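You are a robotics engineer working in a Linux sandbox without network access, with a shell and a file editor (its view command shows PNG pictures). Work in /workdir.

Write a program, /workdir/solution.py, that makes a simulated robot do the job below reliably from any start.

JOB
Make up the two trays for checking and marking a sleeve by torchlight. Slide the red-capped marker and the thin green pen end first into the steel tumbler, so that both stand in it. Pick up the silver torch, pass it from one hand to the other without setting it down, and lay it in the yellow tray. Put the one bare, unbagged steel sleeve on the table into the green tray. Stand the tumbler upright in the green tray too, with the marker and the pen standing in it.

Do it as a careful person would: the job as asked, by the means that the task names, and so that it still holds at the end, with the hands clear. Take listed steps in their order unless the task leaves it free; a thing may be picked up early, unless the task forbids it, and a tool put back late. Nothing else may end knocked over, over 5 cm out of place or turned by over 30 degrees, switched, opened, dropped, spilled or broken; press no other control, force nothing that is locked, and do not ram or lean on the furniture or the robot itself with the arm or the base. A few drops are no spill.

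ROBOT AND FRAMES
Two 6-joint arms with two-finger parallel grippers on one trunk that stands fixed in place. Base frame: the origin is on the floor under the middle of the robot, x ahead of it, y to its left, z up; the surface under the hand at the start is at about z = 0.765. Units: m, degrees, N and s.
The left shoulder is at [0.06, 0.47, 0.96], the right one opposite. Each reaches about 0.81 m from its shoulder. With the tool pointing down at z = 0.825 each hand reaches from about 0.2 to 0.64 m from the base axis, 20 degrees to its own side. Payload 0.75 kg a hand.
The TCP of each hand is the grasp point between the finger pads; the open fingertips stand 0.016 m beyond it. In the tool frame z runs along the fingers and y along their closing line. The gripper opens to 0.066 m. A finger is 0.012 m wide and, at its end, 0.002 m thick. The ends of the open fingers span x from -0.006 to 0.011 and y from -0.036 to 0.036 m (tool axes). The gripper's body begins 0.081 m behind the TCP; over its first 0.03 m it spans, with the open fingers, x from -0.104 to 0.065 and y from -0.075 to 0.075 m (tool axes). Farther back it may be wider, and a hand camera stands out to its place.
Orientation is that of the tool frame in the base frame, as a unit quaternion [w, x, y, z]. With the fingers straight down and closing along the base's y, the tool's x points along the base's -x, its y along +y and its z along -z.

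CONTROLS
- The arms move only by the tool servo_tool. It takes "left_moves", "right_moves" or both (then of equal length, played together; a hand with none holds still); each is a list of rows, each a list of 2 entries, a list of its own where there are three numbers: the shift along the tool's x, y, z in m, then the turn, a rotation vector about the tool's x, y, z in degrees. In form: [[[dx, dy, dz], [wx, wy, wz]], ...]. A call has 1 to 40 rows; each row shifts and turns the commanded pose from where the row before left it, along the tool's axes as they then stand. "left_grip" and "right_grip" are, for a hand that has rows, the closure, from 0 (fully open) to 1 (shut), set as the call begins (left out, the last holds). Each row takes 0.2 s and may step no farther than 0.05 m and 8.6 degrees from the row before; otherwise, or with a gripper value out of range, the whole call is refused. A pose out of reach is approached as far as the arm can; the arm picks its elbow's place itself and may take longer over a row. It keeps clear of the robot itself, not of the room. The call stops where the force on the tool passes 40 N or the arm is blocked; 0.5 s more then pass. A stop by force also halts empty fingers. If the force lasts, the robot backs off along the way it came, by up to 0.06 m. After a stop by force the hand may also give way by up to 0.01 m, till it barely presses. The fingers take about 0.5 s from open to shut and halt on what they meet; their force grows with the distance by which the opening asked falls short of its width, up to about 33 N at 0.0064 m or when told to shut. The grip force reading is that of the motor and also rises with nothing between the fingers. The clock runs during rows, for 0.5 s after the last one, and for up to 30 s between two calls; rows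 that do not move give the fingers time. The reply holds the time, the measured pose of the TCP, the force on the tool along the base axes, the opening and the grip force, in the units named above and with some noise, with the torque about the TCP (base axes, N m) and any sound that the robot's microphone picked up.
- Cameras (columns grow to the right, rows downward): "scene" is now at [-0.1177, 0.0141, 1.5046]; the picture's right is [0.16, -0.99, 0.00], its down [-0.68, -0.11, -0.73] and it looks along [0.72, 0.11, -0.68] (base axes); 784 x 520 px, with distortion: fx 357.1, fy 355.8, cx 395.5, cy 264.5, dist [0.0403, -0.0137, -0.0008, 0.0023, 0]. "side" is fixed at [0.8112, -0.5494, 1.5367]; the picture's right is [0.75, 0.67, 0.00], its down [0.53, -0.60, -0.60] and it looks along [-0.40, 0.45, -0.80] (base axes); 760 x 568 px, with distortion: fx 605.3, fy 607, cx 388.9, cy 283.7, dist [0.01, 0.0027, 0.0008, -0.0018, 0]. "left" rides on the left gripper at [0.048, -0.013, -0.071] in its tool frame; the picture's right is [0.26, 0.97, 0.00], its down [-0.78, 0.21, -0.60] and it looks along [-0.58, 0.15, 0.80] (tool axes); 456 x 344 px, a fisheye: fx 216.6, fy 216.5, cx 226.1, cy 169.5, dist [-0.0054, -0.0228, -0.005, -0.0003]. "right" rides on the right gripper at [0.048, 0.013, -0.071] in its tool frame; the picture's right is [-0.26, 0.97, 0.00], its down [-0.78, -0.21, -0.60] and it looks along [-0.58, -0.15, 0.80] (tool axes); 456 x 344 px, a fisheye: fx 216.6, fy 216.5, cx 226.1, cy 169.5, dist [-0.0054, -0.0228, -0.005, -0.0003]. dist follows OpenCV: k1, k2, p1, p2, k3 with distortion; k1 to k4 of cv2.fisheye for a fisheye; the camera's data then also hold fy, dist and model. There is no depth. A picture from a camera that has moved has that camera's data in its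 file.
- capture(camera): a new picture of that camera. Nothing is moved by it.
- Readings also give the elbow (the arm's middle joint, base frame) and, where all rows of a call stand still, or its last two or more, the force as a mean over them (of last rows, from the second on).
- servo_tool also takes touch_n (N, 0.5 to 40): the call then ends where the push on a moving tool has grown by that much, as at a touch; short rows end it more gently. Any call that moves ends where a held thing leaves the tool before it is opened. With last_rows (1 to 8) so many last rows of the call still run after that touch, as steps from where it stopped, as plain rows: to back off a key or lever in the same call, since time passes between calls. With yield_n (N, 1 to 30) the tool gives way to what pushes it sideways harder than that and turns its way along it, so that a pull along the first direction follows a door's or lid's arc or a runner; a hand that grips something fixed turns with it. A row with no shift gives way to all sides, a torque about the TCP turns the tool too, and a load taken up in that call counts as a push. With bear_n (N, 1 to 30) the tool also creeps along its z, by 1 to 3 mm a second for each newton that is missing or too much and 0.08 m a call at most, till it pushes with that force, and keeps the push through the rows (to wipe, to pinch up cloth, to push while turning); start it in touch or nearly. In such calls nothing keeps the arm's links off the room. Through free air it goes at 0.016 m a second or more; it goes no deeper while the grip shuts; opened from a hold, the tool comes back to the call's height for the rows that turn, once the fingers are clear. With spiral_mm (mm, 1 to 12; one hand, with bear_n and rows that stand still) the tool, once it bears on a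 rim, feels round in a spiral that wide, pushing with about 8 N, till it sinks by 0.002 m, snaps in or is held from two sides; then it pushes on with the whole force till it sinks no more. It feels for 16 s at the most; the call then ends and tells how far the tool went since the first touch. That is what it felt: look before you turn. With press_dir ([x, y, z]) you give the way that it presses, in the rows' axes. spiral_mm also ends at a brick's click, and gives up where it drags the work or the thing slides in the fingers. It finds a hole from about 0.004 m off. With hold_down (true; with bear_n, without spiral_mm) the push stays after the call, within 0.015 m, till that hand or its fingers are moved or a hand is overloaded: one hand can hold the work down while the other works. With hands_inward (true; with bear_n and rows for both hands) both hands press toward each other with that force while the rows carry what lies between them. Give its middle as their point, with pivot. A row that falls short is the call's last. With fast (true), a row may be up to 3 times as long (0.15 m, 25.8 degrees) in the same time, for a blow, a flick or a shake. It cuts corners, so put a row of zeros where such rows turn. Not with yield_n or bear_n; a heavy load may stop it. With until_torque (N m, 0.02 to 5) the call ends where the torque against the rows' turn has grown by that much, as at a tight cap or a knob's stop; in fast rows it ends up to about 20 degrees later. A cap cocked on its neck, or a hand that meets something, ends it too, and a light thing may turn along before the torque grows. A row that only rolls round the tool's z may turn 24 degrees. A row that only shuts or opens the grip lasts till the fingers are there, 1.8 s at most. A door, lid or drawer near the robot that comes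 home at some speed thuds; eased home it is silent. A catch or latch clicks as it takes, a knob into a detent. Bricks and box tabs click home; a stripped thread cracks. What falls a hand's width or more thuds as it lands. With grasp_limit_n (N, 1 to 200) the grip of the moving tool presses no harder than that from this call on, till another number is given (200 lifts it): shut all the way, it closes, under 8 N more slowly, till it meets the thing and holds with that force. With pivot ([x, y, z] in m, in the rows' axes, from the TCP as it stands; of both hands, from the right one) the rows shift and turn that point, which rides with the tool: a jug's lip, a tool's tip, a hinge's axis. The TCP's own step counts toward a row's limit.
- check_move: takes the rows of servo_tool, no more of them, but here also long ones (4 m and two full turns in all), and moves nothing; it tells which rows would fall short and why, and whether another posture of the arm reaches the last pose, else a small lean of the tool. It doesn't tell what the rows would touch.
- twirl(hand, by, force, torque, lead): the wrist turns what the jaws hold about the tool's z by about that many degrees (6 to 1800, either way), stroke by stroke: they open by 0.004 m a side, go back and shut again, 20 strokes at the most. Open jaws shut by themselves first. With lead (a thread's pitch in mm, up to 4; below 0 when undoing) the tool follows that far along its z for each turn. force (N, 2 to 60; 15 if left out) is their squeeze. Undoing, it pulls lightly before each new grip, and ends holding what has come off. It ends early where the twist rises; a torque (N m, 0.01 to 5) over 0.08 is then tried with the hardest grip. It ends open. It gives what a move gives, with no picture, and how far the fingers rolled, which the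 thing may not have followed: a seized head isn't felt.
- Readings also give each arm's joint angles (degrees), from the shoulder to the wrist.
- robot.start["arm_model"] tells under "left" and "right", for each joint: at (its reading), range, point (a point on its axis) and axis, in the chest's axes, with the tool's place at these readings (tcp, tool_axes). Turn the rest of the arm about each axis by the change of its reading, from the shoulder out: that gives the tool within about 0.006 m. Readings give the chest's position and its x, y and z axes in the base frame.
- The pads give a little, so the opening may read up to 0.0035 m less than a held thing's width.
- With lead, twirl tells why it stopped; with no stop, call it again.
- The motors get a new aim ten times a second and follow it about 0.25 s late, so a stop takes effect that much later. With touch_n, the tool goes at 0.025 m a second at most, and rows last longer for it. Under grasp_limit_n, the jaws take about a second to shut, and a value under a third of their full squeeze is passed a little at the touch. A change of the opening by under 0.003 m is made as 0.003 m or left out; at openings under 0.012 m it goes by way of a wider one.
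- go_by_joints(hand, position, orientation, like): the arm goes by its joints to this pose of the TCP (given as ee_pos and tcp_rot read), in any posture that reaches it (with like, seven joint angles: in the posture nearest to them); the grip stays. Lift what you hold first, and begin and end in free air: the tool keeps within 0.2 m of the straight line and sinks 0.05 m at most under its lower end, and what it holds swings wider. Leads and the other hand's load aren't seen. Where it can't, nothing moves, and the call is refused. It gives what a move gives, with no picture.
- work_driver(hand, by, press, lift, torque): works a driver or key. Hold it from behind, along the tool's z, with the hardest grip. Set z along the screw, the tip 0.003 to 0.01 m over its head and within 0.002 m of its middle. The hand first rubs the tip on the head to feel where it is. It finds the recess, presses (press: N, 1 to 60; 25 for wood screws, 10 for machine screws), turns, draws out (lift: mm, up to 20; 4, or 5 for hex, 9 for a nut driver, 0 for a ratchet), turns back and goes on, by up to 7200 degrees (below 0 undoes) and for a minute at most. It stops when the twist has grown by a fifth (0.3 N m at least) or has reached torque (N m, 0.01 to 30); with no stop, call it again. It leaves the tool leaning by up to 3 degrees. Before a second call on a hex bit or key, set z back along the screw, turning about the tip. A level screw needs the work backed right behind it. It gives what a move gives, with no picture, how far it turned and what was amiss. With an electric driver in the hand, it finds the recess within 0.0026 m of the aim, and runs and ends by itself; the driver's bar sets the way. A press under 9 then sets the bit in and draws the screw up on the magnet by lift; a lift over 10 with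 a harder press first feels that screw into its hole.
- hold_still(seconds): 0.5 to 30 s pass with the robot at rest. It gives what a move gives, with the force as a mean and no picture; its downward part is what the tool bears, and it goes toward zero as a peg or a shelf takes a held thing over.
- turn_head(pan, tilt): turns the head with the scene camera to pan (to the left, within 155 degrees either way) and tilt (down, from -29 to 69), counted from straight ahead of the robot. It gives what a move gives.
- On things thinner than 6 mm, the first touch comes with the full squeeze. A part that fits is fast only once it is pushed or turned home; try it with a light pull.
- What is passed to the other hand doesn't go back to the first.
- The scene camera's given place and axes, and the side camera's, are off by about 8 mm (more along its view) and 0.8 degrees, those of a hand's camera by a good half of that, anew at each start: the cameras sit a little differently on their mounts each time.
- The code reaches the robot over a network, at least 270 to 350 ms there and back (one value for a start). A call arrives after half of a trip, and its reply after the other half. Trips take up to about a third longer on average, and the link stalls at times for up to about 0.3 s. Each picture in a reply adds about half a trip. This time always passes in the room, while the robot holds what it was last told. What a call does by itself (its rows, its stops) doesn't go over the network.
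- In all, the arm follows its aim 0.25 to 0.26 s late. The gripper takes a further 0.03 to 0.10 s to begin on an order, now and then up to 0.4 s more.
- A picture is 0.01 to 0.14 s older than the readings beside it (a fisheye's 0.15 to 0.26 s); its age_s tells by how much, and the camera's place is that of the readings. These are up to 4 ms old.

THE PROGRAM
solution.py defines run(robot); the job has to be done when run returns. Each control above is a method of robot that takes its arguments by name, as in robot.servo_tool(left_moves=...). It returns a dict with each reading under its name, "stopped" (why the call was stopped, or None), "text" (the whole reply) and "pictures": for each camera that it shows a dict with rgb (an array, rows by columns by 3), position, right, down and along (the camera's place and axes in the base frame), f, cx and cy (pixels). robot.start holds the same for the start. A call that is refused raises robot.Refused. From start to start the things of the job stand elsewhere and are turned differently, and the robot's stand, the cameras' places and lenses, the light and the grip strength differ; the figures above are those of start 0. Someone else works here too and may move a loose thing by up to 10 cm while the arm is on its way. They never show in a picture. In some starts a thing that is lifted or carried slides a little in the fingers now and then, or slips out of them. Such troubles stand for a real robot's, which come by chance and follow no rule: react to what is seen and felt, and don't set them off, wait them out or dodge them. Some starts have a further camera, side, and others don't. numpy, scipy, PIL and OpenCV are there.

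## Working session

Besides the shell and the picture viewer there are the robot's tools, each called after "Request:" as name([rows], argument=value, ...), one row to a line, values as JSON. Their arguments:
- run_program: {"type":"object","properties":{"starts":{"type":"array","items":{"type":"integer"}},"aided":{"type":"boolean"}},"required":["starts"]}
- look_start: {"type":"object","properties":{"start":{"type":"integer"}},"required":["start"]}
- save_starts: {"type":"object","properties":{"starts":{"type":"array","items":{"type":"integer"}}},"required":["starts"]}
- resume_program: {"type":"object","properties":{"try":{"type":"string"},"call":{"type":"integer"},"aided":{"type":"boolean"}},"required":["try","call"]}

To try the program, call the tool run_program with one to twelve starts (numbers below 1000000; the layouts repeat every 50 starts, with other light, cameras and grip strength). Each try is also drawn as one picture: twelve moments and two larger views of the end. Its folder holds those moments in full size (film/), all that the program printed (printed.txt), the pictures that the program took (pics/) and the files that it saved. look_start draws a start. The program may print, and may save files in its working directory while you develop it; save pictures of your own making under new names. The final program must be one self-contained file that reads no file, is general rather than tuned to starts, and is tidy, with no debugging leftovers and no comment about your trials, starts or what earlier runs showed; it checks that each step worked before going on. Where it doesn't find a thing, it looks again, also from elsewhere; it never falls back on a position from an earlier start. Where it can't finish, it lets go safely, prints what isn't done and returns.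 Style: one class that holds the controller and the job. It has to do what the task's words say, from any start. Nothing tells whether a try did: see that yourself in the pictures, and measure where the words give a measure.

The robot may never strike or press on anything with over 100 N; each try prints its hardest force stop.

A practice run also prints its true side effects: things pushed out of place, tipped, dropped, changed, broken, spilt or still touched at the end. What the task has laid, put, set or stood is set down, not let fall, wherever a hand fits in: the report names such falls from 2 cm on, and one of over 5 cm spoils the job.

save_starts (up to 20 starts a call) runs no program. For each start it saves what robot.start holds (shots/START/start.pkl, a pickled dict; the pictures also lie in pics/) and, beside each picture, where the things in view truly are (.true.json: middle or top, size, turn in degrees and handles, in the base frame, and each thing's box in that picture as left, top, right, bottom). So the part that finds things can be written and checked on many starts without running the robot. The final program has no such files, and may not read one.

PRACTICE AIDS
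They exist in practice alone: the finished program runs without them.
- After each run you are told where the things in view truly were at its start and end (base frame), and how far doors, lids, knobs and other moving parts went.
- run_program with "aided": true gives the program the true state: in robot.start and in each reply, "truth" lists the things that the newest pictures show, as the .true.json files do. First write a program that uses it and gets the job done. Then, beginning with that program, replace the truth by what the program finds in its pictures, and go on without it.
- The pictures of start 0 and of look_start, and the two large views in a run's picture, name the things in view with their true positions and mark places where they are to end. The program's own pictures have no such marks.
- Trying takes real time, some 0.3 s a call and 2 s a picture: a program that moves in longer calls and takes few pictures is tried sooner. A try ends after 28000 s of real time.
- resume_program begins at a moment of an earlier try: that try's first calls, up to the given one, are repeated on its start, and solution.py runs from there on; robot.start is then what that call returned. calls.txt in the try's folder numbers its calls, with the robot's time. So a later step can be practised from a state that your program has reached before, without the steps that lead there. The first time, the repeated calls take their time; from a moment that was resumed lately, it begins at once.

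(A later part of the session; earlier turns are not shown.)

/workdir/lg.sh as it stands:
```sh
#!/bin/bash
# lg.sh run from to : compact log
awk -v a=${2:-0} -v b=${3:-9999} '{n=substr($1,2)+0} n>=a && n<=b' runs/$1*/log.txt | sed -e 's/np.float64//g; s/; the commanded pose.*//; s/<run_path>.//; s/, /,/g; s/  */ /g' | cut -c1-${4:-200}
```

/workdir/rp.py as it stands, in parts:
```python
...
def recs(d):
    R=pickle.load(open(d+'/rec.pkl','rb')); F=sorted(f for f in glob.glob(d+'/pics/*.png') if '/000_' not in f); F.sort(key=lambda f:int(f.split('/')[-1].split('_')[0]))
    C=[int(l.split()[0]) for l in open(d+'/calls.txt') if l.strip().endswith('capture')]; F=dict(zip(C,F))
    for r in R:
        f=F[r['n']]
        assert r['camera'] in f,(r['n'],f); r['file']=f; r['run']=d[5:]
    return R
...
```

Request:
run_program(starts=[64], aided=true)

```text
start 64: the program ran to its end; ended at 195 s after 105 calls; force stops 0; side effects: none; picture: runs/021_start64/film.png
truly, at the start (base frame, m): marker pen middle [0.438, -0.156, 0.774], turned -124.0 degrees; tumbler top [0.579, 0.012, 0.769], turned -41.0 degrees; pen middle [0.335, -0.187, 0.77], turned -96.0 degrees; torch middle [0.411, 0.2, 0.787], turned 61.0 degrees; yellow sample tray top [0.57, -0.2, 0.767], turned 90.0 degrees; bare steel sleeve middle [0.358, 0.046, 0.782], turned 33.0 degrees; green bore-ok tray top [0.56, 0.22, 0.767], turned 90.0 degrees; steel tumbler middle [0.579, 0.012, 0.814], turned -41.0 degrees; green bore-ok tray middle [0.56, 0.22, 0.782], turned 90.0 degrees; yellow sample tray middle [0.57, -0.2, 0.782], turned 90.0 degrees; bagged steel sleeve middle [0.715, 0.26, 0.785], turned 130.0 degrees; milky bag middle [0.716, 0.278, 0.767]; milky bag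 middle [0.719, 0.268, 0.766]; bagged steel sleeve middle [0.79, 0.066, 0.783], turned 47.0 degrees
truly, at the end (base frame, m): marker pen middle [0.438, -0.156, 0.774], turned -124.0 degrees; tumbler top [0.579, 0.012, 0.769], turned -41.0 degrees; pen middle [0.335, -0.187, 0.77], turned -96.0 degrees; torch middle [0.402, 0.292, 0.787], turned 67.0 degrees; yellow sample tray top [0.57, -0.2, 0.767], turned 90.0 degrees; bare steel sleeve middle [0.358, 0.046, 0.782], turned 33.0 degrees; green bore-ok tray top [0.56, 0.22, 0.767], turned 90.0 degrees; steel tumbler middle [0.579, 0.012, 0.814], turned -41.0 degrees; green bore-ok tray middle [0.56, 0.22, 0.782], turned 90.0 degrees; bagged steel sleeve middle [0.715, 0.26, 0.785], turned 130.0 degrees; milky bag middle [0.716, 0.278, 0.767]; milky bag middle [0.719, 0.268, 0.766]; light blue rag middle [0.674, 0.512, 0.774], its own corners [[0.725, 0.489, 0.768], [0.745, 0.603, 0.768], [0.592, 0.592, 0.768], [0.582, 0.433, 0.769]], 79% lying open; green water bottle middle [0.5, -0.72, 0.891], turned 90.0 degrees
place -0.026 seen -0.0237 1 [0.409, 0.202, 0.807]
  F 20 20.1 0.0266 tilt 1 [0.0, -1.0, 2.0]
  F 17 16.7 0.0268 tilt 0 [1.0, -1.0, 2.0]
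  F 14 13.0 0.0268 tilt 3 [1.0, -1.0, 2.0]
  F 12 13.3 0.0268 tilt 3 [1.0, -2.0, 3.0]
  F 10 10.3 0.0268 tilt 3 [3.0, -2.0, 3.0]
  F 8 10.4 0.0268 tilt 3 [3.0, -2.0, 4.0]
  F 6.5 6.3 0.0268 tilt 16 [3.0, -2.0, 0.0]
place -0.012 seen -0.0085 0 [0.41, 0.199, 0.808]
  F 20 20.7 0.0266 tilt 1 [1.0, -1.0, 1.0]
  F 17 17.2 0.0268 tilt 1 [1.0, -1.0, 2.0]
  F 14 13.7 0.0268 tilt 1 [2.0, -1.0, 3.0]
  F 12 13.4 0.0268 tilt 1 [2.0, -2.0, 3.0]
  F 10 9.8 0.0264 tilt 19 [3.0, -1.0, 3.0]
place 0.018 seen 0.0163 0 [0.402, 0.291, 0.809]
  F 20 20.0 0.0268 tilt 0 [1.0, -1.0, 1.0]
  F 17 16.7 0.0268 tilt 0 [1.0, -1.0, 2.0]
  F 14 13.2 0.027 tilt 0 [2.0, -1.0, 2.0]
  F 12 13.4 0.027 tilt 0 [2.0, -1.0, 3.0]
  F 10 10.4 0.027 tilt 0 [2.0, -2.0, 3.0]
  F 8 10.4 0.027 tilt 0 [3.0, -2.0, 4.0]
  F 6.5 6.6 0.0272 tilt 0 [3.0, -2.0, 4.0]
  F 5 7.1 0.0272 tilt 0 [3.0, -2.0, 5.0]
  F 4 3.5 0.0272 tilt 0 [3.0, -2.0, 5.0]
  F 3 3.3 0.0272 tilt 0 [3.0, -2.0, 5.0]
  F 2 3.5 0.0272 tilt 0 [4.0, -2.0, 6.0]
```

```bash
cd /workdir && cat > t1.py <<'EOF'
from rp import *
R={r['n']:r for r in recs('runs/020_start67')}
np.set_printoptions(precision=3,suppress=True)
for n in (62,71,73,79):
    r=R[n]; print(n,'true',r['truth'].get('torch')); print(' est',r['at']['torch'][:3,3],r['at']['torch'][:3,2]); print(r['tool']['right'][:3])
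EOF
python t1.py; grep -h "torch \(ok\|MISS\).*held" runs/020_*/log.txt runs/014_*/log.txt | sed 's/.*torch //; s/est-true.*//' | grep '), (' | awk '{printf "%s | ", $0} NR%3==0{print ""}' | tr -d ' '
```

```text
62 true {'name': 'torch', 'centre': [0.397, -0.081, 0.838], 'size': [0.167, 0.044, 0.044], 'yaw': -179.0, 'tilt': 49, 'foot_top_z': [0.804, 0.872], 'handles': [[0.42, -0.083, 0.835]]}
 est [ 0.401 -0.084  0.842] [-1.    -0.01  -0.005]
[[-0.966  0.004 -0.257  0.407]
 [-0.228  0.447  0.865 -0.137]
 [ 0.118  0.894 -0.431  0.909]]
71 true {'name': 'torch', 'centre': [0.397, -0.081, 0.836], 'size': [0.167, 0.044, 0.044], 'yaw': -178.0, 'tilt': 48, 'foot_top_z': [0.799, 0.872], 'handles': [[0.421, -0.083, 0.833]]}
 est [ 0.397 -0.086  0.838] [-1.    -0.012 -0.022]
[[-0.969 -0.014 -0.247  0.43 ]
 [-0.227  0.45   0.864 -0.084]
 [ 0.099  0.893 -0.439  0.838]]
73 true {'name': 'torch', 'centre': [0.427, -0.253, 0.844], 'size': [0.167, 0.044, 0.044], 'yaw': 90.0, 'tilt': 105, 'foot_top_z': [0.759, 0.929], 'handles': [[0.422, -0.265, 0.863]]}
 est [ 0.422 -0.256  0.884] [0.087 0.643 0.761]
[[ 0.08   0.992  0.1    0.419]
 [ 0.627 -0.128  0.768 -0.285]
 [ 0.775  0.001 -0.632  0.859]]
79 true {'name': 'torch', 'centre': [0.546, -0.173, 0.847], 'size': [0.167, 0.044, 0.044], 'yaw': 155.0, 'tilt': 93, 'foot_top_z': [0.762, 0.932], 'handles': [[0.543, -0.172, 0.871]]}
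 est [ 0.545 -0.165  0.784] [0.056 0.997 0.052]
[[-1.    -0.001  0.023  0.278]
 [-0.     1.     0.007 -0.472]
 [-0.023  0.007 -1.     1.066]]
ok[(0.37,0.73,1.6),(0.26,0.86,2.0)]|ok[(0.53,0.73,1.5),(0.45,0.73,0.6)]|ok[(0.66,0.42,2.7),(0.54,0.42,1.4)]|
ok[(0.63,0.44,2.4),(0.54,0.4,1.5)]|ok[(0.63,0.47,1.0),(0.55,0.46,0.6)]|ok[(0.53,0.5,1.5),(0.49,0.46,1.0)]|
ok[(0.62,0.45,1.7),(0.55,0.43,1.3)]|ok[(0.58,0.44,1.7),(0.48,0.44,1.0)]|ok[(0.53,0.74,0.9),(0.45,0.77,0.6)]|
ok[(0.46,0.78,0.6),(0.37,0.75,0.4)]|ok[(0.71,0.46,1.6),(0.59,0.45,1.1)]|ok[(0.65,0.46,2.5),(0.53,0.46,1.9)]|
ok[(0.44,0.76,1.6),(0.34,0.75,0.7)]|ok[(0.48,0.76,1.1),(0.38,0.77,0.7)]|ok[(0.62,0.42,1.2),(0.59,0.42,0.6)]|
ok[(0.16,0.38,3.0),(0.36,0.38,1.3)]|ok[(0.58,0.53,1.2),(0.48,0.55,1.0)]|ok[(0.58,0.53,1.3),(0.48,0.55,0.9)]|
ok[(0.64,0.44,1.4),(0.53,0.42,1.0)]|ok[(0.59,0.44,1.5),(0.56,0.42,0.7)]|ok[(0.42,0.77,2.1),(0.16,0.84,3.6)]|
ok[(0.52,0.78,1.4),(0.45,0.77,0.8)]|ok[(0.75,0.46,1.3),(0.63,0.46,0.7)]|ok[(0.61,0.47,1.3),(0.56,0.46,0.9)]|
ok[(0.6,0.48,1.4),(0.5,0.48,1.2)]|ok[(0.57,0.47,1.3),(0.47,0.47,0.9)]|ok[(0.57,0.48,1.2),(0.48,0.48,0.8)]|
ok[(0.62,0.45,1.9),(0.54,0.45,0.7)]|ok[(0.56,0.45,1.9),(0.48,0.44,0.9)]|ok[(0.51,0.45,1.9),(0.43,0.45,0.7)]|
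ok[(0.59,0.49,0.7),(0.51,0.49,0.3)]|ok[(0.5,0.5,0.4),(0.3,0.52,3.0)]|ok[(0.62,0.46,2.2),(0.51,0.45,1.5)]|
ok[(0.65,0.46,2.4),(0.53,0.46,1.5)]|ok[(0.53,0.47,0.7),(0.45,0.47,0.2)]|ok[(0.46,0.48,0.6),(0.22,0.58,2.7)]|
ok[(0.54,0.4,1.3),(0.63,0.39,0.8)]|ok[(0.69,0.41,1.6),(0.59,0.41,0.7)]|ok[(0.38,0.67,2.3),(0.3,0.62,2.5)]|
ok[(0.42,0.68,2.4),(0.32,0.6,2.5)]|ok[(0.61,0.46,1.5),(0.52,0.47,1.1)]|ok[(0.53,0.46,1.8),(0.44,0.45,0.9)]|
ok[(0.58,0.51,0.7),(0.52,0.51,0.4)]|ok[(0.5,0.5,1.1),(0.3,0.57,3.0)]|ok[(0.54,0.58,2.2),(0.45,0.62,1.0)]|
ok[(0.43,0.64,2.4),(0.32,0.66,1.0)]|ok[(0.43,0.61,1.2),(0.37,0.61,0.8)]|ok[(0.43,0.6,1.1),(0.35,0.6,0.7)]|
ok[(0.69,0.52,1.1),(0.59,0.52,0.8)]|ok[(0.65,0.52,1.1),(0.57,0.52,0.7)]|ok[(0.5,0.74,1.2),(0.51,0.74,0.5)]|
ok[(0.49,0.72,1.4),(0.49,0.74,0.4)]|ok[(0.56,0.45,1.8),(0.55,0.45,0.7)]|ok[(0.54,0.44,2.0),(0.54,0.44,1.0)]|
ok[(0.52,0.47,1.9),(0.56,0.44,1.6)]|ok[(0.43,0.49,0.9),(0.5,0.56,3.1)]|ok[(0.63,0.42,2.5),(0.67,0.42,1.7)]|
ok[(0.63,0.42,2.9),(0.64,0.42,1.9)]|ok[(0.51,0.49,2.0),(0.47,0.48,0.6)]|ok[(0.5,0.49,1.9),(0.55,0.56,3.2)]|
ok[(0.67,0.39,1.4),(0.67,0.39,0.7)]|ok[(0.75,0.39,1.7),(0.66,0.39,0.4)]|ok[(0.56,0.74,1.7),(0.51,0.74,0.6)]|
ok[(0.52,0.72,2.0),(0.51,0.72,0.7)]|ok[(0.6,0.45,1.8),(0.57,0.43,0.7)]|ok[(0.68,0.45,1.8),(0.65,0.43,0.6)]|
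ok[(0.43,0.73,1.0),(0.41,0.74,0.7)]|ok[(0.48,0.75,1.1),(0.47,0.75,0.8)]|ok[(0.62,0.49,1.6),(0.58,0.45,0.7)]|
ok[(0.58,0.46,2.0),(0.58,0.45,0.9)]|ok[(0.54,0.5,1.0),(0.53,0.5,0.4)]|ok[(0.4,0.56,1.0),(0.54,0.51,3.1)]|
ok[(0.6,0.55,1.0),(0.68,0.58,0.5)]|ok[(0.6,0.53,0.6),(0.62,0.53,0.5)]|ok[(0.4,0.56,0.8),(0.43,0.55,3.1)]|
ok[(0.56,0.48,2.6),(0.57,0.49,2.5)]|ok[(0.66,0.48,2.4),(0.65,0.48,2.2)]|
```

```bash
cd /workdir && grep -n "pen ok \[(" runs/020_start67/log.txt | tail -8 | cut -c1-200; ./lg.sh 020_start67 278 292 170 | grep -v "tray\|sleeve\|torch" | head -50
```

```text
820:[294]      pen ok [(0.41, 0.75, 3.5)]  est-true [145.9, -46.8, -65.0] tilt 119
830:[296]      pen ok [(0.36, 0.75, 1.8)]  est-true [144.7, -42.0, -65.0] tilt 119
845:[300]      pen ok [(0.41, 0.69, 1.1)]  est-true [140.1, -42.2, -65.0] tilt 119
855:[302]      pen ok [(0.36, 0.72, 0.7)]  est-true [139.3, -41.7, -65.0] tilt 119
870:[306]      pen ok [(0.43, 0.72, 0.8)]  est-true [142.4, -41.0, -65.0] tilt 119
880:[308]      pen ok [(0.34, 0.69, 1.2)]  est-true [139.2, -39.3, -65.0] tilt 119
895:[312]      pen ok [(0.41, 0.69, 0.9)]  est-true [138.9, -42.6, -65.0] tilt 119
905:[314]      pen ok [(0.36, 0.67, 1.4)]  est-true [134.4, -39.4, -65.0] tilt 119
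[278] marker ok [] 7.76 est-true [-7.1,7.0,-2.4] tilt 99
[278] tumbler ok [(0.59,1.0,0.7)] est-true [0.6,1.1,-0.5] tilt 0
[278] pen MISS [(-0.26,0.96,0.0)] est-true [158.0,-38.9,-65.0] tilt 119
[280] marker ok [] 7.02 est-true [-7.4,7.0,-2.4] tilt 99
[280] tumbler ok [(0.59,1.0,0.5)] est-true [0.3,1.1,-0.5] tilt 0
[280] pen MISS [(-0.22,0.92,0.0)] est-true [158.0,-38.9,-65.0] tilt 119
[281] travel left [0.278,0.159,1.01] err [1.9,-2.2,-2.1] [-0.6,0.9,-0.4] q [-56.0,6.0,93.0,1.0,81.0,-1.0] F [-8.4,11.9,-4.9] w 0.0658 0.1
[282] marker MISS [] est-true [-7.4,7.0,-2.4] tilt 99
[283] travel left [0.404,0.309,1.01] err [1.0,4.4,0.7] [0.4,-0.2,0.4] q [-26.0,5.0,94.0,3.0,82.0,-2.0] F [10.4,-5.8,-1.0] w 0.0658 0.1
[284] marker ok [] 9.38 est-true [-7.1,7.4,-2.4] tilt 99
[284] tumbler ok [(0.53,1.0,0.9)] est-true [0.5,1.4,-0.5] tilt 0
[285] travel left [0.439,0.503,1.01] err [-0.4,-2.5,3.3] [0.1,-0.3,-0.4] q [4.0,4.0,94.0,2.0,82.0,-2.0] F [-3.4,-1.5,2.7] w 0.0658 0.0
[286] marker ok [] 9.51 est-true [-7.0,7.8,-2.4] tilt 99
[286] tumbler ok [(0.42,0.77,1.6)] est-true [0.6,1.8,-0.5] tilt 0
[287] travel left [0.28,0.47,1.06] err [-1.9,0.6,1.7] [-0.1,-0.5,0.5] q [-1.0,-27.0,116.0,2.0,91.0,-3.0] F [12.9,0.5,4.2] w 0.0658 0.0
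[288] travel right [0.278,-0.159,1.01] err [4.6,1.8,-5.3] [0.1,1.1,-0.3] q [55.0,6.0,93.0,1.0,81.0,5.0] F [-8.0,-12.2,-4.3] w 0.066 0.1
[289] marker MISS [] est-true [-7.0,7.7,-2.4] tilt 99
[289] ===== pen 1425 279 861.4
[290] travel right [0.28,-0.47,1.06] err [-1.4,0.3,5.4] [-0.2,-1.3,0.1] q [1.0,-27.0,115.0,-1.0,90.0,6.0] F [11.3,2.2,4.5] w 0.066 0.1
[292] LOOK scene ('pen','tumbler') d [-7.7,-8.6,-10.8] e [-0.0,-0.7,0.7]
[292] marker ok [] 6.65 est-true [-8.4,7.4,-2.4] tilt 99
[292] tumbler ok [(0.58,1.0,0.6)] est-true [-0.8,1.4,-0.5] tilt 0
[292] pen MISS [(-0.26,0.95,0.0)] est-true [157.8,-38.6,-65.0] tilt 119
```

```bash
cd /workdir && grep -n " pen " runs/020_start67/log.txt | awk -F'est-true' '{print $1, $2}' | sed -n '/\[2[4-7][0-9]\]/p' | cut -c1-160 | head -30; ./lg.sh 020_start67 268 276 170 | grep -v "tray\|sleeve\|torch"
```

```text
665:[243]      pen ok [] 2.05   [-13.9, 2.4, 2.9] tilt 109
674:[244]      pen ok [] 2.17   [11.8, 7.9, -4.2] tilt 109
684:[246]      pen MISS [] 1.82   [10.6, 8.2, -4.2] tilt 109
693:[248]      pen MISS [] 1.97   [0.4, -2.1, 1.5] tilt 109
708:[255]      pen MISS [] 0.62   [2.9, -0.6, -0.4] tilt 108
715:[257]      pen MISS [] 0.0   [6.7, -0.7, -0.8] tilt 108
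732:[266]      pen MISS [] 0.16   [-4.9, -6.8, 5.7] tilt 119
740:[267]      pen MISS [(-0.01, 0.27, 0.0)] 0.62   [-27.0, 3.2, 5.6] tilt 119
745:[269]      pen MISS []    [-27.0, 3.2, 5.6] tilt 119
750:[271]      pen MISS []    [-27.0, 3.2, 5.6] tilt 119
758:[274]      pen ok [(0.36, 0.75, 0.9), (0.32, 0.76, 2.6), (0.22, 0.39, 1.1), (0.36, 0.76, 0.1)] 11.9   [158.4, -39.4, -65.0] tilt 119
767:[276]      pen MISS [(-0.27, 0.96, 0.0)]    [158.1, -39.0, -65.0] tilt 119
775:[278]      pen MISS [(-0.26, 0.96, 0.0)]    [158.0, -38.9, -65.0] tilt 119
[268] travel right [0.254,-0.056,0.96] err [0.5,-1.3,-7.1] [-0.3,1.4,0.1] q [65.0,22.0,81.0,1.0,78.0,5.0] F [-5.5,-15.8,-2.7] w 0.066 0.1
[269] marker MISS [] est-true [-9.2,6.8,-2.4] tilt 99
[269] pen MISS [] est-true [-27.0,3.2,5.6] tilt 119
[270] travel right [0.214,0.024,0.92] err [-1.7,-0.2,0.5] [-0.1,-0.0,0.1] q [74.0,35.0,65.0,-0.0,80.0,13.0] F [-5.2,-21.8,-3.2] w 0.066 0.1
[271] marker MISS [] est-true [-9.2,6.8,-2.4] tilt 99
[271] pen MISS [] est-true [-27.0,3.2,5.6] tilt 119
[272] travel right [0.28,-0.47,1.06] err [-0.6,0.2,4.1] [0.1,-1.1,0.4] q [1.0,-27.0,116.0,-0.0,90.0,5.0] F [11.3,1.7,5.3] w 0.066 0.0
[273] travel left [0.485,0.306,0.96] err [-0.0,1.1,-6.8] [-0.2,1.4,0.2] q [-22.0,22.0,81.0,1.0,79.0,-2.0] F [-14.8,7.3,-2.7] w 0.0658 0.1
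[274] LOOK left ('tumbler','pen') d [1.4,1.3,1.8] e [-2.1,0.4,-0.6]
[274] marker ok [] 9.43 est-true [-5.8,7.0,-2.4] tilt 99
[274] tumbler ok [(0.56,1.0,1.6)] est-true [1.9,1.1,-0.5] tilt 0
[274] pen ok [(0.36,0.75,0.9),(0.32,0.76,2.6),(0.22,0.39,1.1),(0.36,0.76,0.1)] 11.9 est-true [158.4,-39.4,-65.0] tilt 119
[275] travel left [0.28,0.47,1.06] err [-0.5,-1.0,2.9] [0.2,-1.2,0.2] q [-2.0,-27.0,116.0,2.0,91.0,-3.0] F [12.0,-0.7,4.6] w 0.0658 0.0
[276] marker ok [] 6.59 est-true [-6.7,7.2,-2.4] tilt 99
[276] tumbler ok [(0.58,1.0,0.9)] est-true [1.0,1.3,-0.5] tilt 0
[276] pen MISS [(-0.27,0.96,0.0)] est-true [158.1,-39.0,-65.0] tilt 119
```

```bash
cd /workdir && cat pi.py; python pi.py 020 2>&1 | cut -c1-220; cat mock.py
```

```text
from rp import *
import re
# second pen insertions: geometry at the stop
for d in runs(sys.argv[1]):
    R=pickle.load(open(d+'/rec.pkl','rb')); L=open(d+'/log.txt').read().split('\n')
    for i,l in enumerate(L):
        m=re.match(r'\[(\d+)\] pressed (\w+) (\[.*?\]) err (\[.*?\]) (\[.*?\]) q (\[.*?\]) F \S+ \S+ \S+ w (\S+)',l)
        if not m or not .005<float(m[7])<.0125: continue
        n=int(m[1]); r=[r for r in R if r['n']<n][-1]; b=pickle.loads(r['before'])
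        if 'pen' not in b['held'] or 'tumbler' not in r['wanted'] or 'marker' not in r['at']: continue
        h=m[2]; j=job_at(r); nx=[r2 for r2 in R if r2['n']>n][0]; j.state=pickle.loads(nx['before'])['state']
        tool=j.reached(h,np.array(eval(m[6]))*DEG); tool[:3,3]=np.add(eval(m[3]),np.array(eval(m[4]))/1000)
        T=pose(r['at']['tumbler'][:3,3],np.eye(3)); hp=inverse(r['tool'][h])@r['at']['pen']; M=inverse(T)@r['at']['marker']; tl=inverse(T)@tool; P=tl@hp
        def ends(A,l): e=carry(A,vec(0,0,[-l,l])); return e[np.argsort(e[:,2])]
        f=lambda e:str((e*1000).round().astype(int).tolist()).replace(' ','')
        H=carry(tl,hand_points(.011)); tm=(np.array(r['truth']['marker']['centre'])-r['truth']['tumbler']['centre'])[:2]
        print(d[5:],n,'short %3.0f'%eval(m[4])[2],'marker',f(ends(M,.0675)),'true mid',f(tm),'pen',f(ends(P,.071)),'hand-marker %.0f hand-tumbler %.0f pen-marker %.0f'%(1000*distance('marker',M,H).min(),1000*distance('tumbler',np.eye(4),H).min(),1000*distance('marker',M,carry(P,SHAPES['pen'].skin)).min()),'z',tl[:3,2].round(1),'tip' if P[2,2]<0 else 'top','down')
020_start64 54 short   5 marker [[0,7,4],[31,17,135]] true mid [14,7] pen [[1,-10,9],[-2,-19,151]] hand-marker 30 hand-tumbler 24 pen-marker 8 z [ 0.2  0.9 -0.3] tip down
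020_start65 46 short   1 marker [[0,0,4],[0,0,139]] true mid [-7,0] pen [[-12,-3,5],[-20,-24,145]] hand-marker 11 hand-tumbler 17 pen-marker 1 z [ 0.3  1.  -0. ] tip down
020_start66 48 short  25 marker [[-10,11,4],[3,-28,133]] true mid [-4,-18] pen [[17,4,30],[11,-9,171]] hand-marker 8 hand-tumbler 43 pen-marker 6 z [ 0.5  0.8 -0.1] tip down
020_start66 61 short  28 marker [[-14,5,4],[-6,-24,136]] true mid [-4,-18] pen [[18,10,34],[8,-4,175]] hand-marker 3 hand-tumbler 39 pen-marker 14 z [ 0.5  0.8 -0.1] tip down
020_start66 93 short   3 marker [[-5,-14,4],[-4,-31,138]] true mid [-2,-19] pen [[0,3,7],[-5,26,147]] hand-marker 37 hand-tumbler 19 pen-marker 8 z [ 0.2 -1.  -0.2] tip down
020_start67 43 short   1 marker [[-10,-11,4],[-30,-8,137]] true mid [-15,-8] pen [[3,5,5],[-5,-28,143]] hand-marker 8 hand-tumbler 14 pen-marker 5 z [ 0.2  1.  -0.1] tip down
020_start68 43 short   2 marker [[-11,10,4],[-19,-10,137]] true mid [-19,-5] pen [[10,-2,6],[1,32,144]] hand-marker 23 hand-tumbler 14 pen-marker 7 z [ 0.3 -0.9 -0.2] top down
020_start69 43 short   2 marker [[-14,4,4],[-31,3,138]] true mid [-18,2] pen [[4,0,6],[5,-23,146]] hand-marker 22 hand-tumbler 18 pen-marker 9 z [ 0.   1.  -0.2] tip down
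020_start70 50 short  22 marker [[-15,-3,4],[-14,-29,137]] true mid [-7,-14] pen [[14,9,28],[7,-6,169]] hand-marker -1 hand-tumbler 38 pen-marker 20 z [ 0.5  0.9 -0.1] top down
020_start70 61 short  24 marker [[-15,-3,4],[-15,-29,137]] true mid [-7,-13] pen [[16,4,29],[7,-10,170]] hand-marker 1 hand-tumbler 40 pen-marker 18 z [ 0.5  0.8 -0.1] top down
020_start70 92 short  -1 marker [[-14,4,4],[-14,-32,134]] true mid [-6,-14] pen [[8,-3,2],[0,16,143]] hand-marker 25 hand-tumbler 11 pen-marker 8 z [ 0.5 -0.9 -0.1] tip down
020_start72 49 short  28 marker [[-11,11,4],[-6,-26,134]] true mid [-5,-18] pen [[22,18,34],[11,1,175]] hand-marker 4 hand-tumbler 36 pen-marker 21 z [ 0.5  0.9 -0.1] tip down
020_start72 59 short  27 marker [[-11,11,4],[-6,-26,134]] true mid [-5,-18] pen [[21,13,32],[8,-3,173]] hand-marker 3 hand-tumbler 37 pen-marker 16 z [ 0.5  0.9 -0. ] tip down
020_start72 87 short   1 marker [[0,7,4],[-3,-38,131]] true mid [-5,-18] pen [[-14,8,5],[-13,17,146]] hand-marker 34 hand-tumbler 16 pen-marker 0 z [ 0.  -1.  -0.3] top down
020_start73 62 short  21 marker [[-11,10,4],[-20,1,138]] true mid [-18,2] pen [[16,7,26],[2,4,167]] hand-marker -2 hand-tumbler 37 pen-marker 11 z [ 1.   0.  -0.1] tip down
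020_start73 71 short   1 marker [[-14,-4,4],[-31,6,138]] true mid [-17,3] pen [[5,1,5],[0,-21,145]] hand-marker 18 hand-tumbler 18 pen-marker 8 z [ 0.3  1.  -0.1] tip down
020_start74 44 short  24 marker [[-4,15,4],[-22,-11,135]] true mid [-17,-6] pen [[16,0,30],[-1,-3,171]] hand-marker 3 hand-tumbler 38 pen-marker 10 z [ 1.   0.3 -0.1] tip down
020_start74 55 short  26 marker [[-14,4,4],[-31,-6,138]] true mid [-17,-1] pen [[12,5,31],[-14,-5,171]] hand-marker -0 hand-tumbler 38 pen-marker 10 z [ 1.   0.2 -0. ] tip down
020_start74 88 short  18 marker [[-14,4,4],[-29,11,138]] true mid [-17,5] pen [[11,-2,22],[-1,1,163]] hand-marker -1 hand-tumbler 35 pen-marker 15 z [ 1.  -0.3 -0.1] tip down
020_start75 51 short  25 marker [[-11,11,4],[-20,-10,137]] true mid [-17,-6] pen [[15,-4,31],[1,-9,172]] hand-marker 3 hand-tumbler 44 pen-marker 11 z [ 1.   0.2 -0.2] top down
020_start75 60 short  -0 marker [[-15,-4,4],[-29,-11,138]] true mid [-17,-7] pen [[5,-2,4],[-1,21,144]] hand-marker 20 hand-tumbler 16 pen-marker 7 z [ 0.2 -1.  -0.2] top down
020_start76 43 short   0 marker [[7,-4,4],[-26,-4,135]] true mid [-19,-4] pen [[14,-2,5],[6,-36,143]] hand-marker 19 hand-tumbler 13 pen-marker -3 z [ 0.2  1.  -0. ] tip down
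from ev0 import *
import sol
VERB=len(sys.argv)>2
class Refused(Exception): pass
class Mock:
    Refused=Refused
    def __init__(s,st):
        s.start=pickle.load(open(f'shots/{st}/start.pkl','rb')); s.T=start_truth(st); s.r={k:v for k,v in s.start.items() if k!='pictures'}; s.t=0; s.n=0; s.cmd={}; s.min={}
    def turn_head(s,pan,tilt): s.r=dict(s.r); s.r['head pan, tilt']=[pan,tilt]; return s.r
    def servo_tool(s,**k):
        j=s.job; s.r=dict(s.r); s.n+=1
        for h in HANDS:
            if h+'_moves' not in k: continue
            rows=np.array(k[h+'_moves'],float); s.t+=.2*len(rows)+.9
            assert np.linalg.norm(rows[:,0],axis=1).max()<=.05 and np.linalg.norm(rows[:,1],axis=1).max()<=8.6,rows
            if h not in s.cmd: s.cmd[h]=forward(h,joints(h,j.read_pose(h))-(LAG_RISING+LAG_FALLING)/2)
            P=[]
            for d,w in rows: s.cmd[h]=s.cmd[h]@pose(d,turn(w*DEG)); P.append(s.cmd[h])
            q=joints(h,np.array(P))+j.lag[h]; P=forward(h,q)
            s.min['q']=min(s.min.get('q',(99,)),(round(np.minimum(q-LOWEST,HIGHEST-q).min()/DEG),int(np.minimum(q-LOWEST,HIGHEST-q).min(0).argmin()),j.now))
            if j.known() and j.free:
                n=j.load(h); room=j.hand_room(h,P,j.opening(h),[n])
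                if n: room=np.minimum(room,j.room(h,carry(P@j.held[n].pose,j.skin(n)),[n]))
                k0=room.argmin(); room=room.min()
                if room<.012 and VERB: print('   ',round(room*1000),j.now,h[0],j.why,f'{k0}/{len(P)}',n,P[k0][:3,3].round(3).tolist())
                s.min['room']=min(s.min.get('room',(99,)),(round(room*1000),j.now,h[0],j.why,f'{k0}/{len(P)}',bool(n)))
            s.r[h+'_ee_pos']=P[-1][:3,3]; s.r[h+'_tcp_rot']=np.roll(Rotation.from_matrix(P[-1][:3,:3]).as_quat(),1)
            if h+'_grip' in k:
                g=k[h+'_grip']; s.r[h+'_grip_width']=(1-g)*WIDEST if g<1 else np.mean((RIGHTING if j.is_tipped(j.want) else GRASPS[j.want]).widths); s.r[h+'_grasp_force']=25*(g>=1)
        return s.r
class MJ(Job):
    now='';free=0
    def __init__(s,r): super().__init__(r); r.job=s; s.out=[]; s.looks=0
    def calibrate(s,h): s.mount[h]=inverse(s.read_pose(h))@camera_pose(s.robot.start['pictures'][h])
    def look(s,camera,*wanted):
        s.looks+=1
        if camera=='scene':
            for n in SHAPES:
                if n not in s.known(): s.note_resting(n,s.robot.T[n],.01)
        return set(s.known())
    def is_gone(s,h,n): return False
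    def travel(s,*a,**k): s.free=1; s.why=sys._getframe(1).f_code.co_name+'<'+sys._getframe(2).f_code.co_name; super().travel(*a,**k); s.free=0
    def grasp(s,h,n,g): s.want=n; s.now=n; return super().grasp(h,n,g)
    def approach(s,h,n,g):
        p=super().approach(h,n,g); s.out.append(f"{h[0].upper()}{n[:3]}{'>M' if g==MIDDLE else ''} {p.cost:.0f}"); return p
    def inspect(s,h,n,near,*a):
        r=super().inspect(h,n,near,*a)
        if a and a[0] in('sleeve','tumbler','torch') and a[0] in s.held: s.out[-1]+=' h%.0f'%(1000*(carry(s.pose_of(a[0]),SHAPES[a[0]].skin)[:,2].min()-TABLE))
        return r
    def release(s,n,g): s.robot.T[n]=s.pose_of(n); super().release(n,g)
if __name__=='__main__':
  import traceback
  for st in eval(sys.argv[1]):
    r=Mock(st); j=MJ(r); t0=time.time()
    sol.print=lambda *a: j.out.append(' '.join(map(str,a)))
    try: j.run()
    except Exception: j.out.append(traceback.format_exc()[-500:])
    print(st,' | '.join(j.out).replace('Done: both trays are made up.',''),'q',*r.min['q'],*(r.min['room'][:5] if r.min['room'][0]<10 else ''),flush=True)
```

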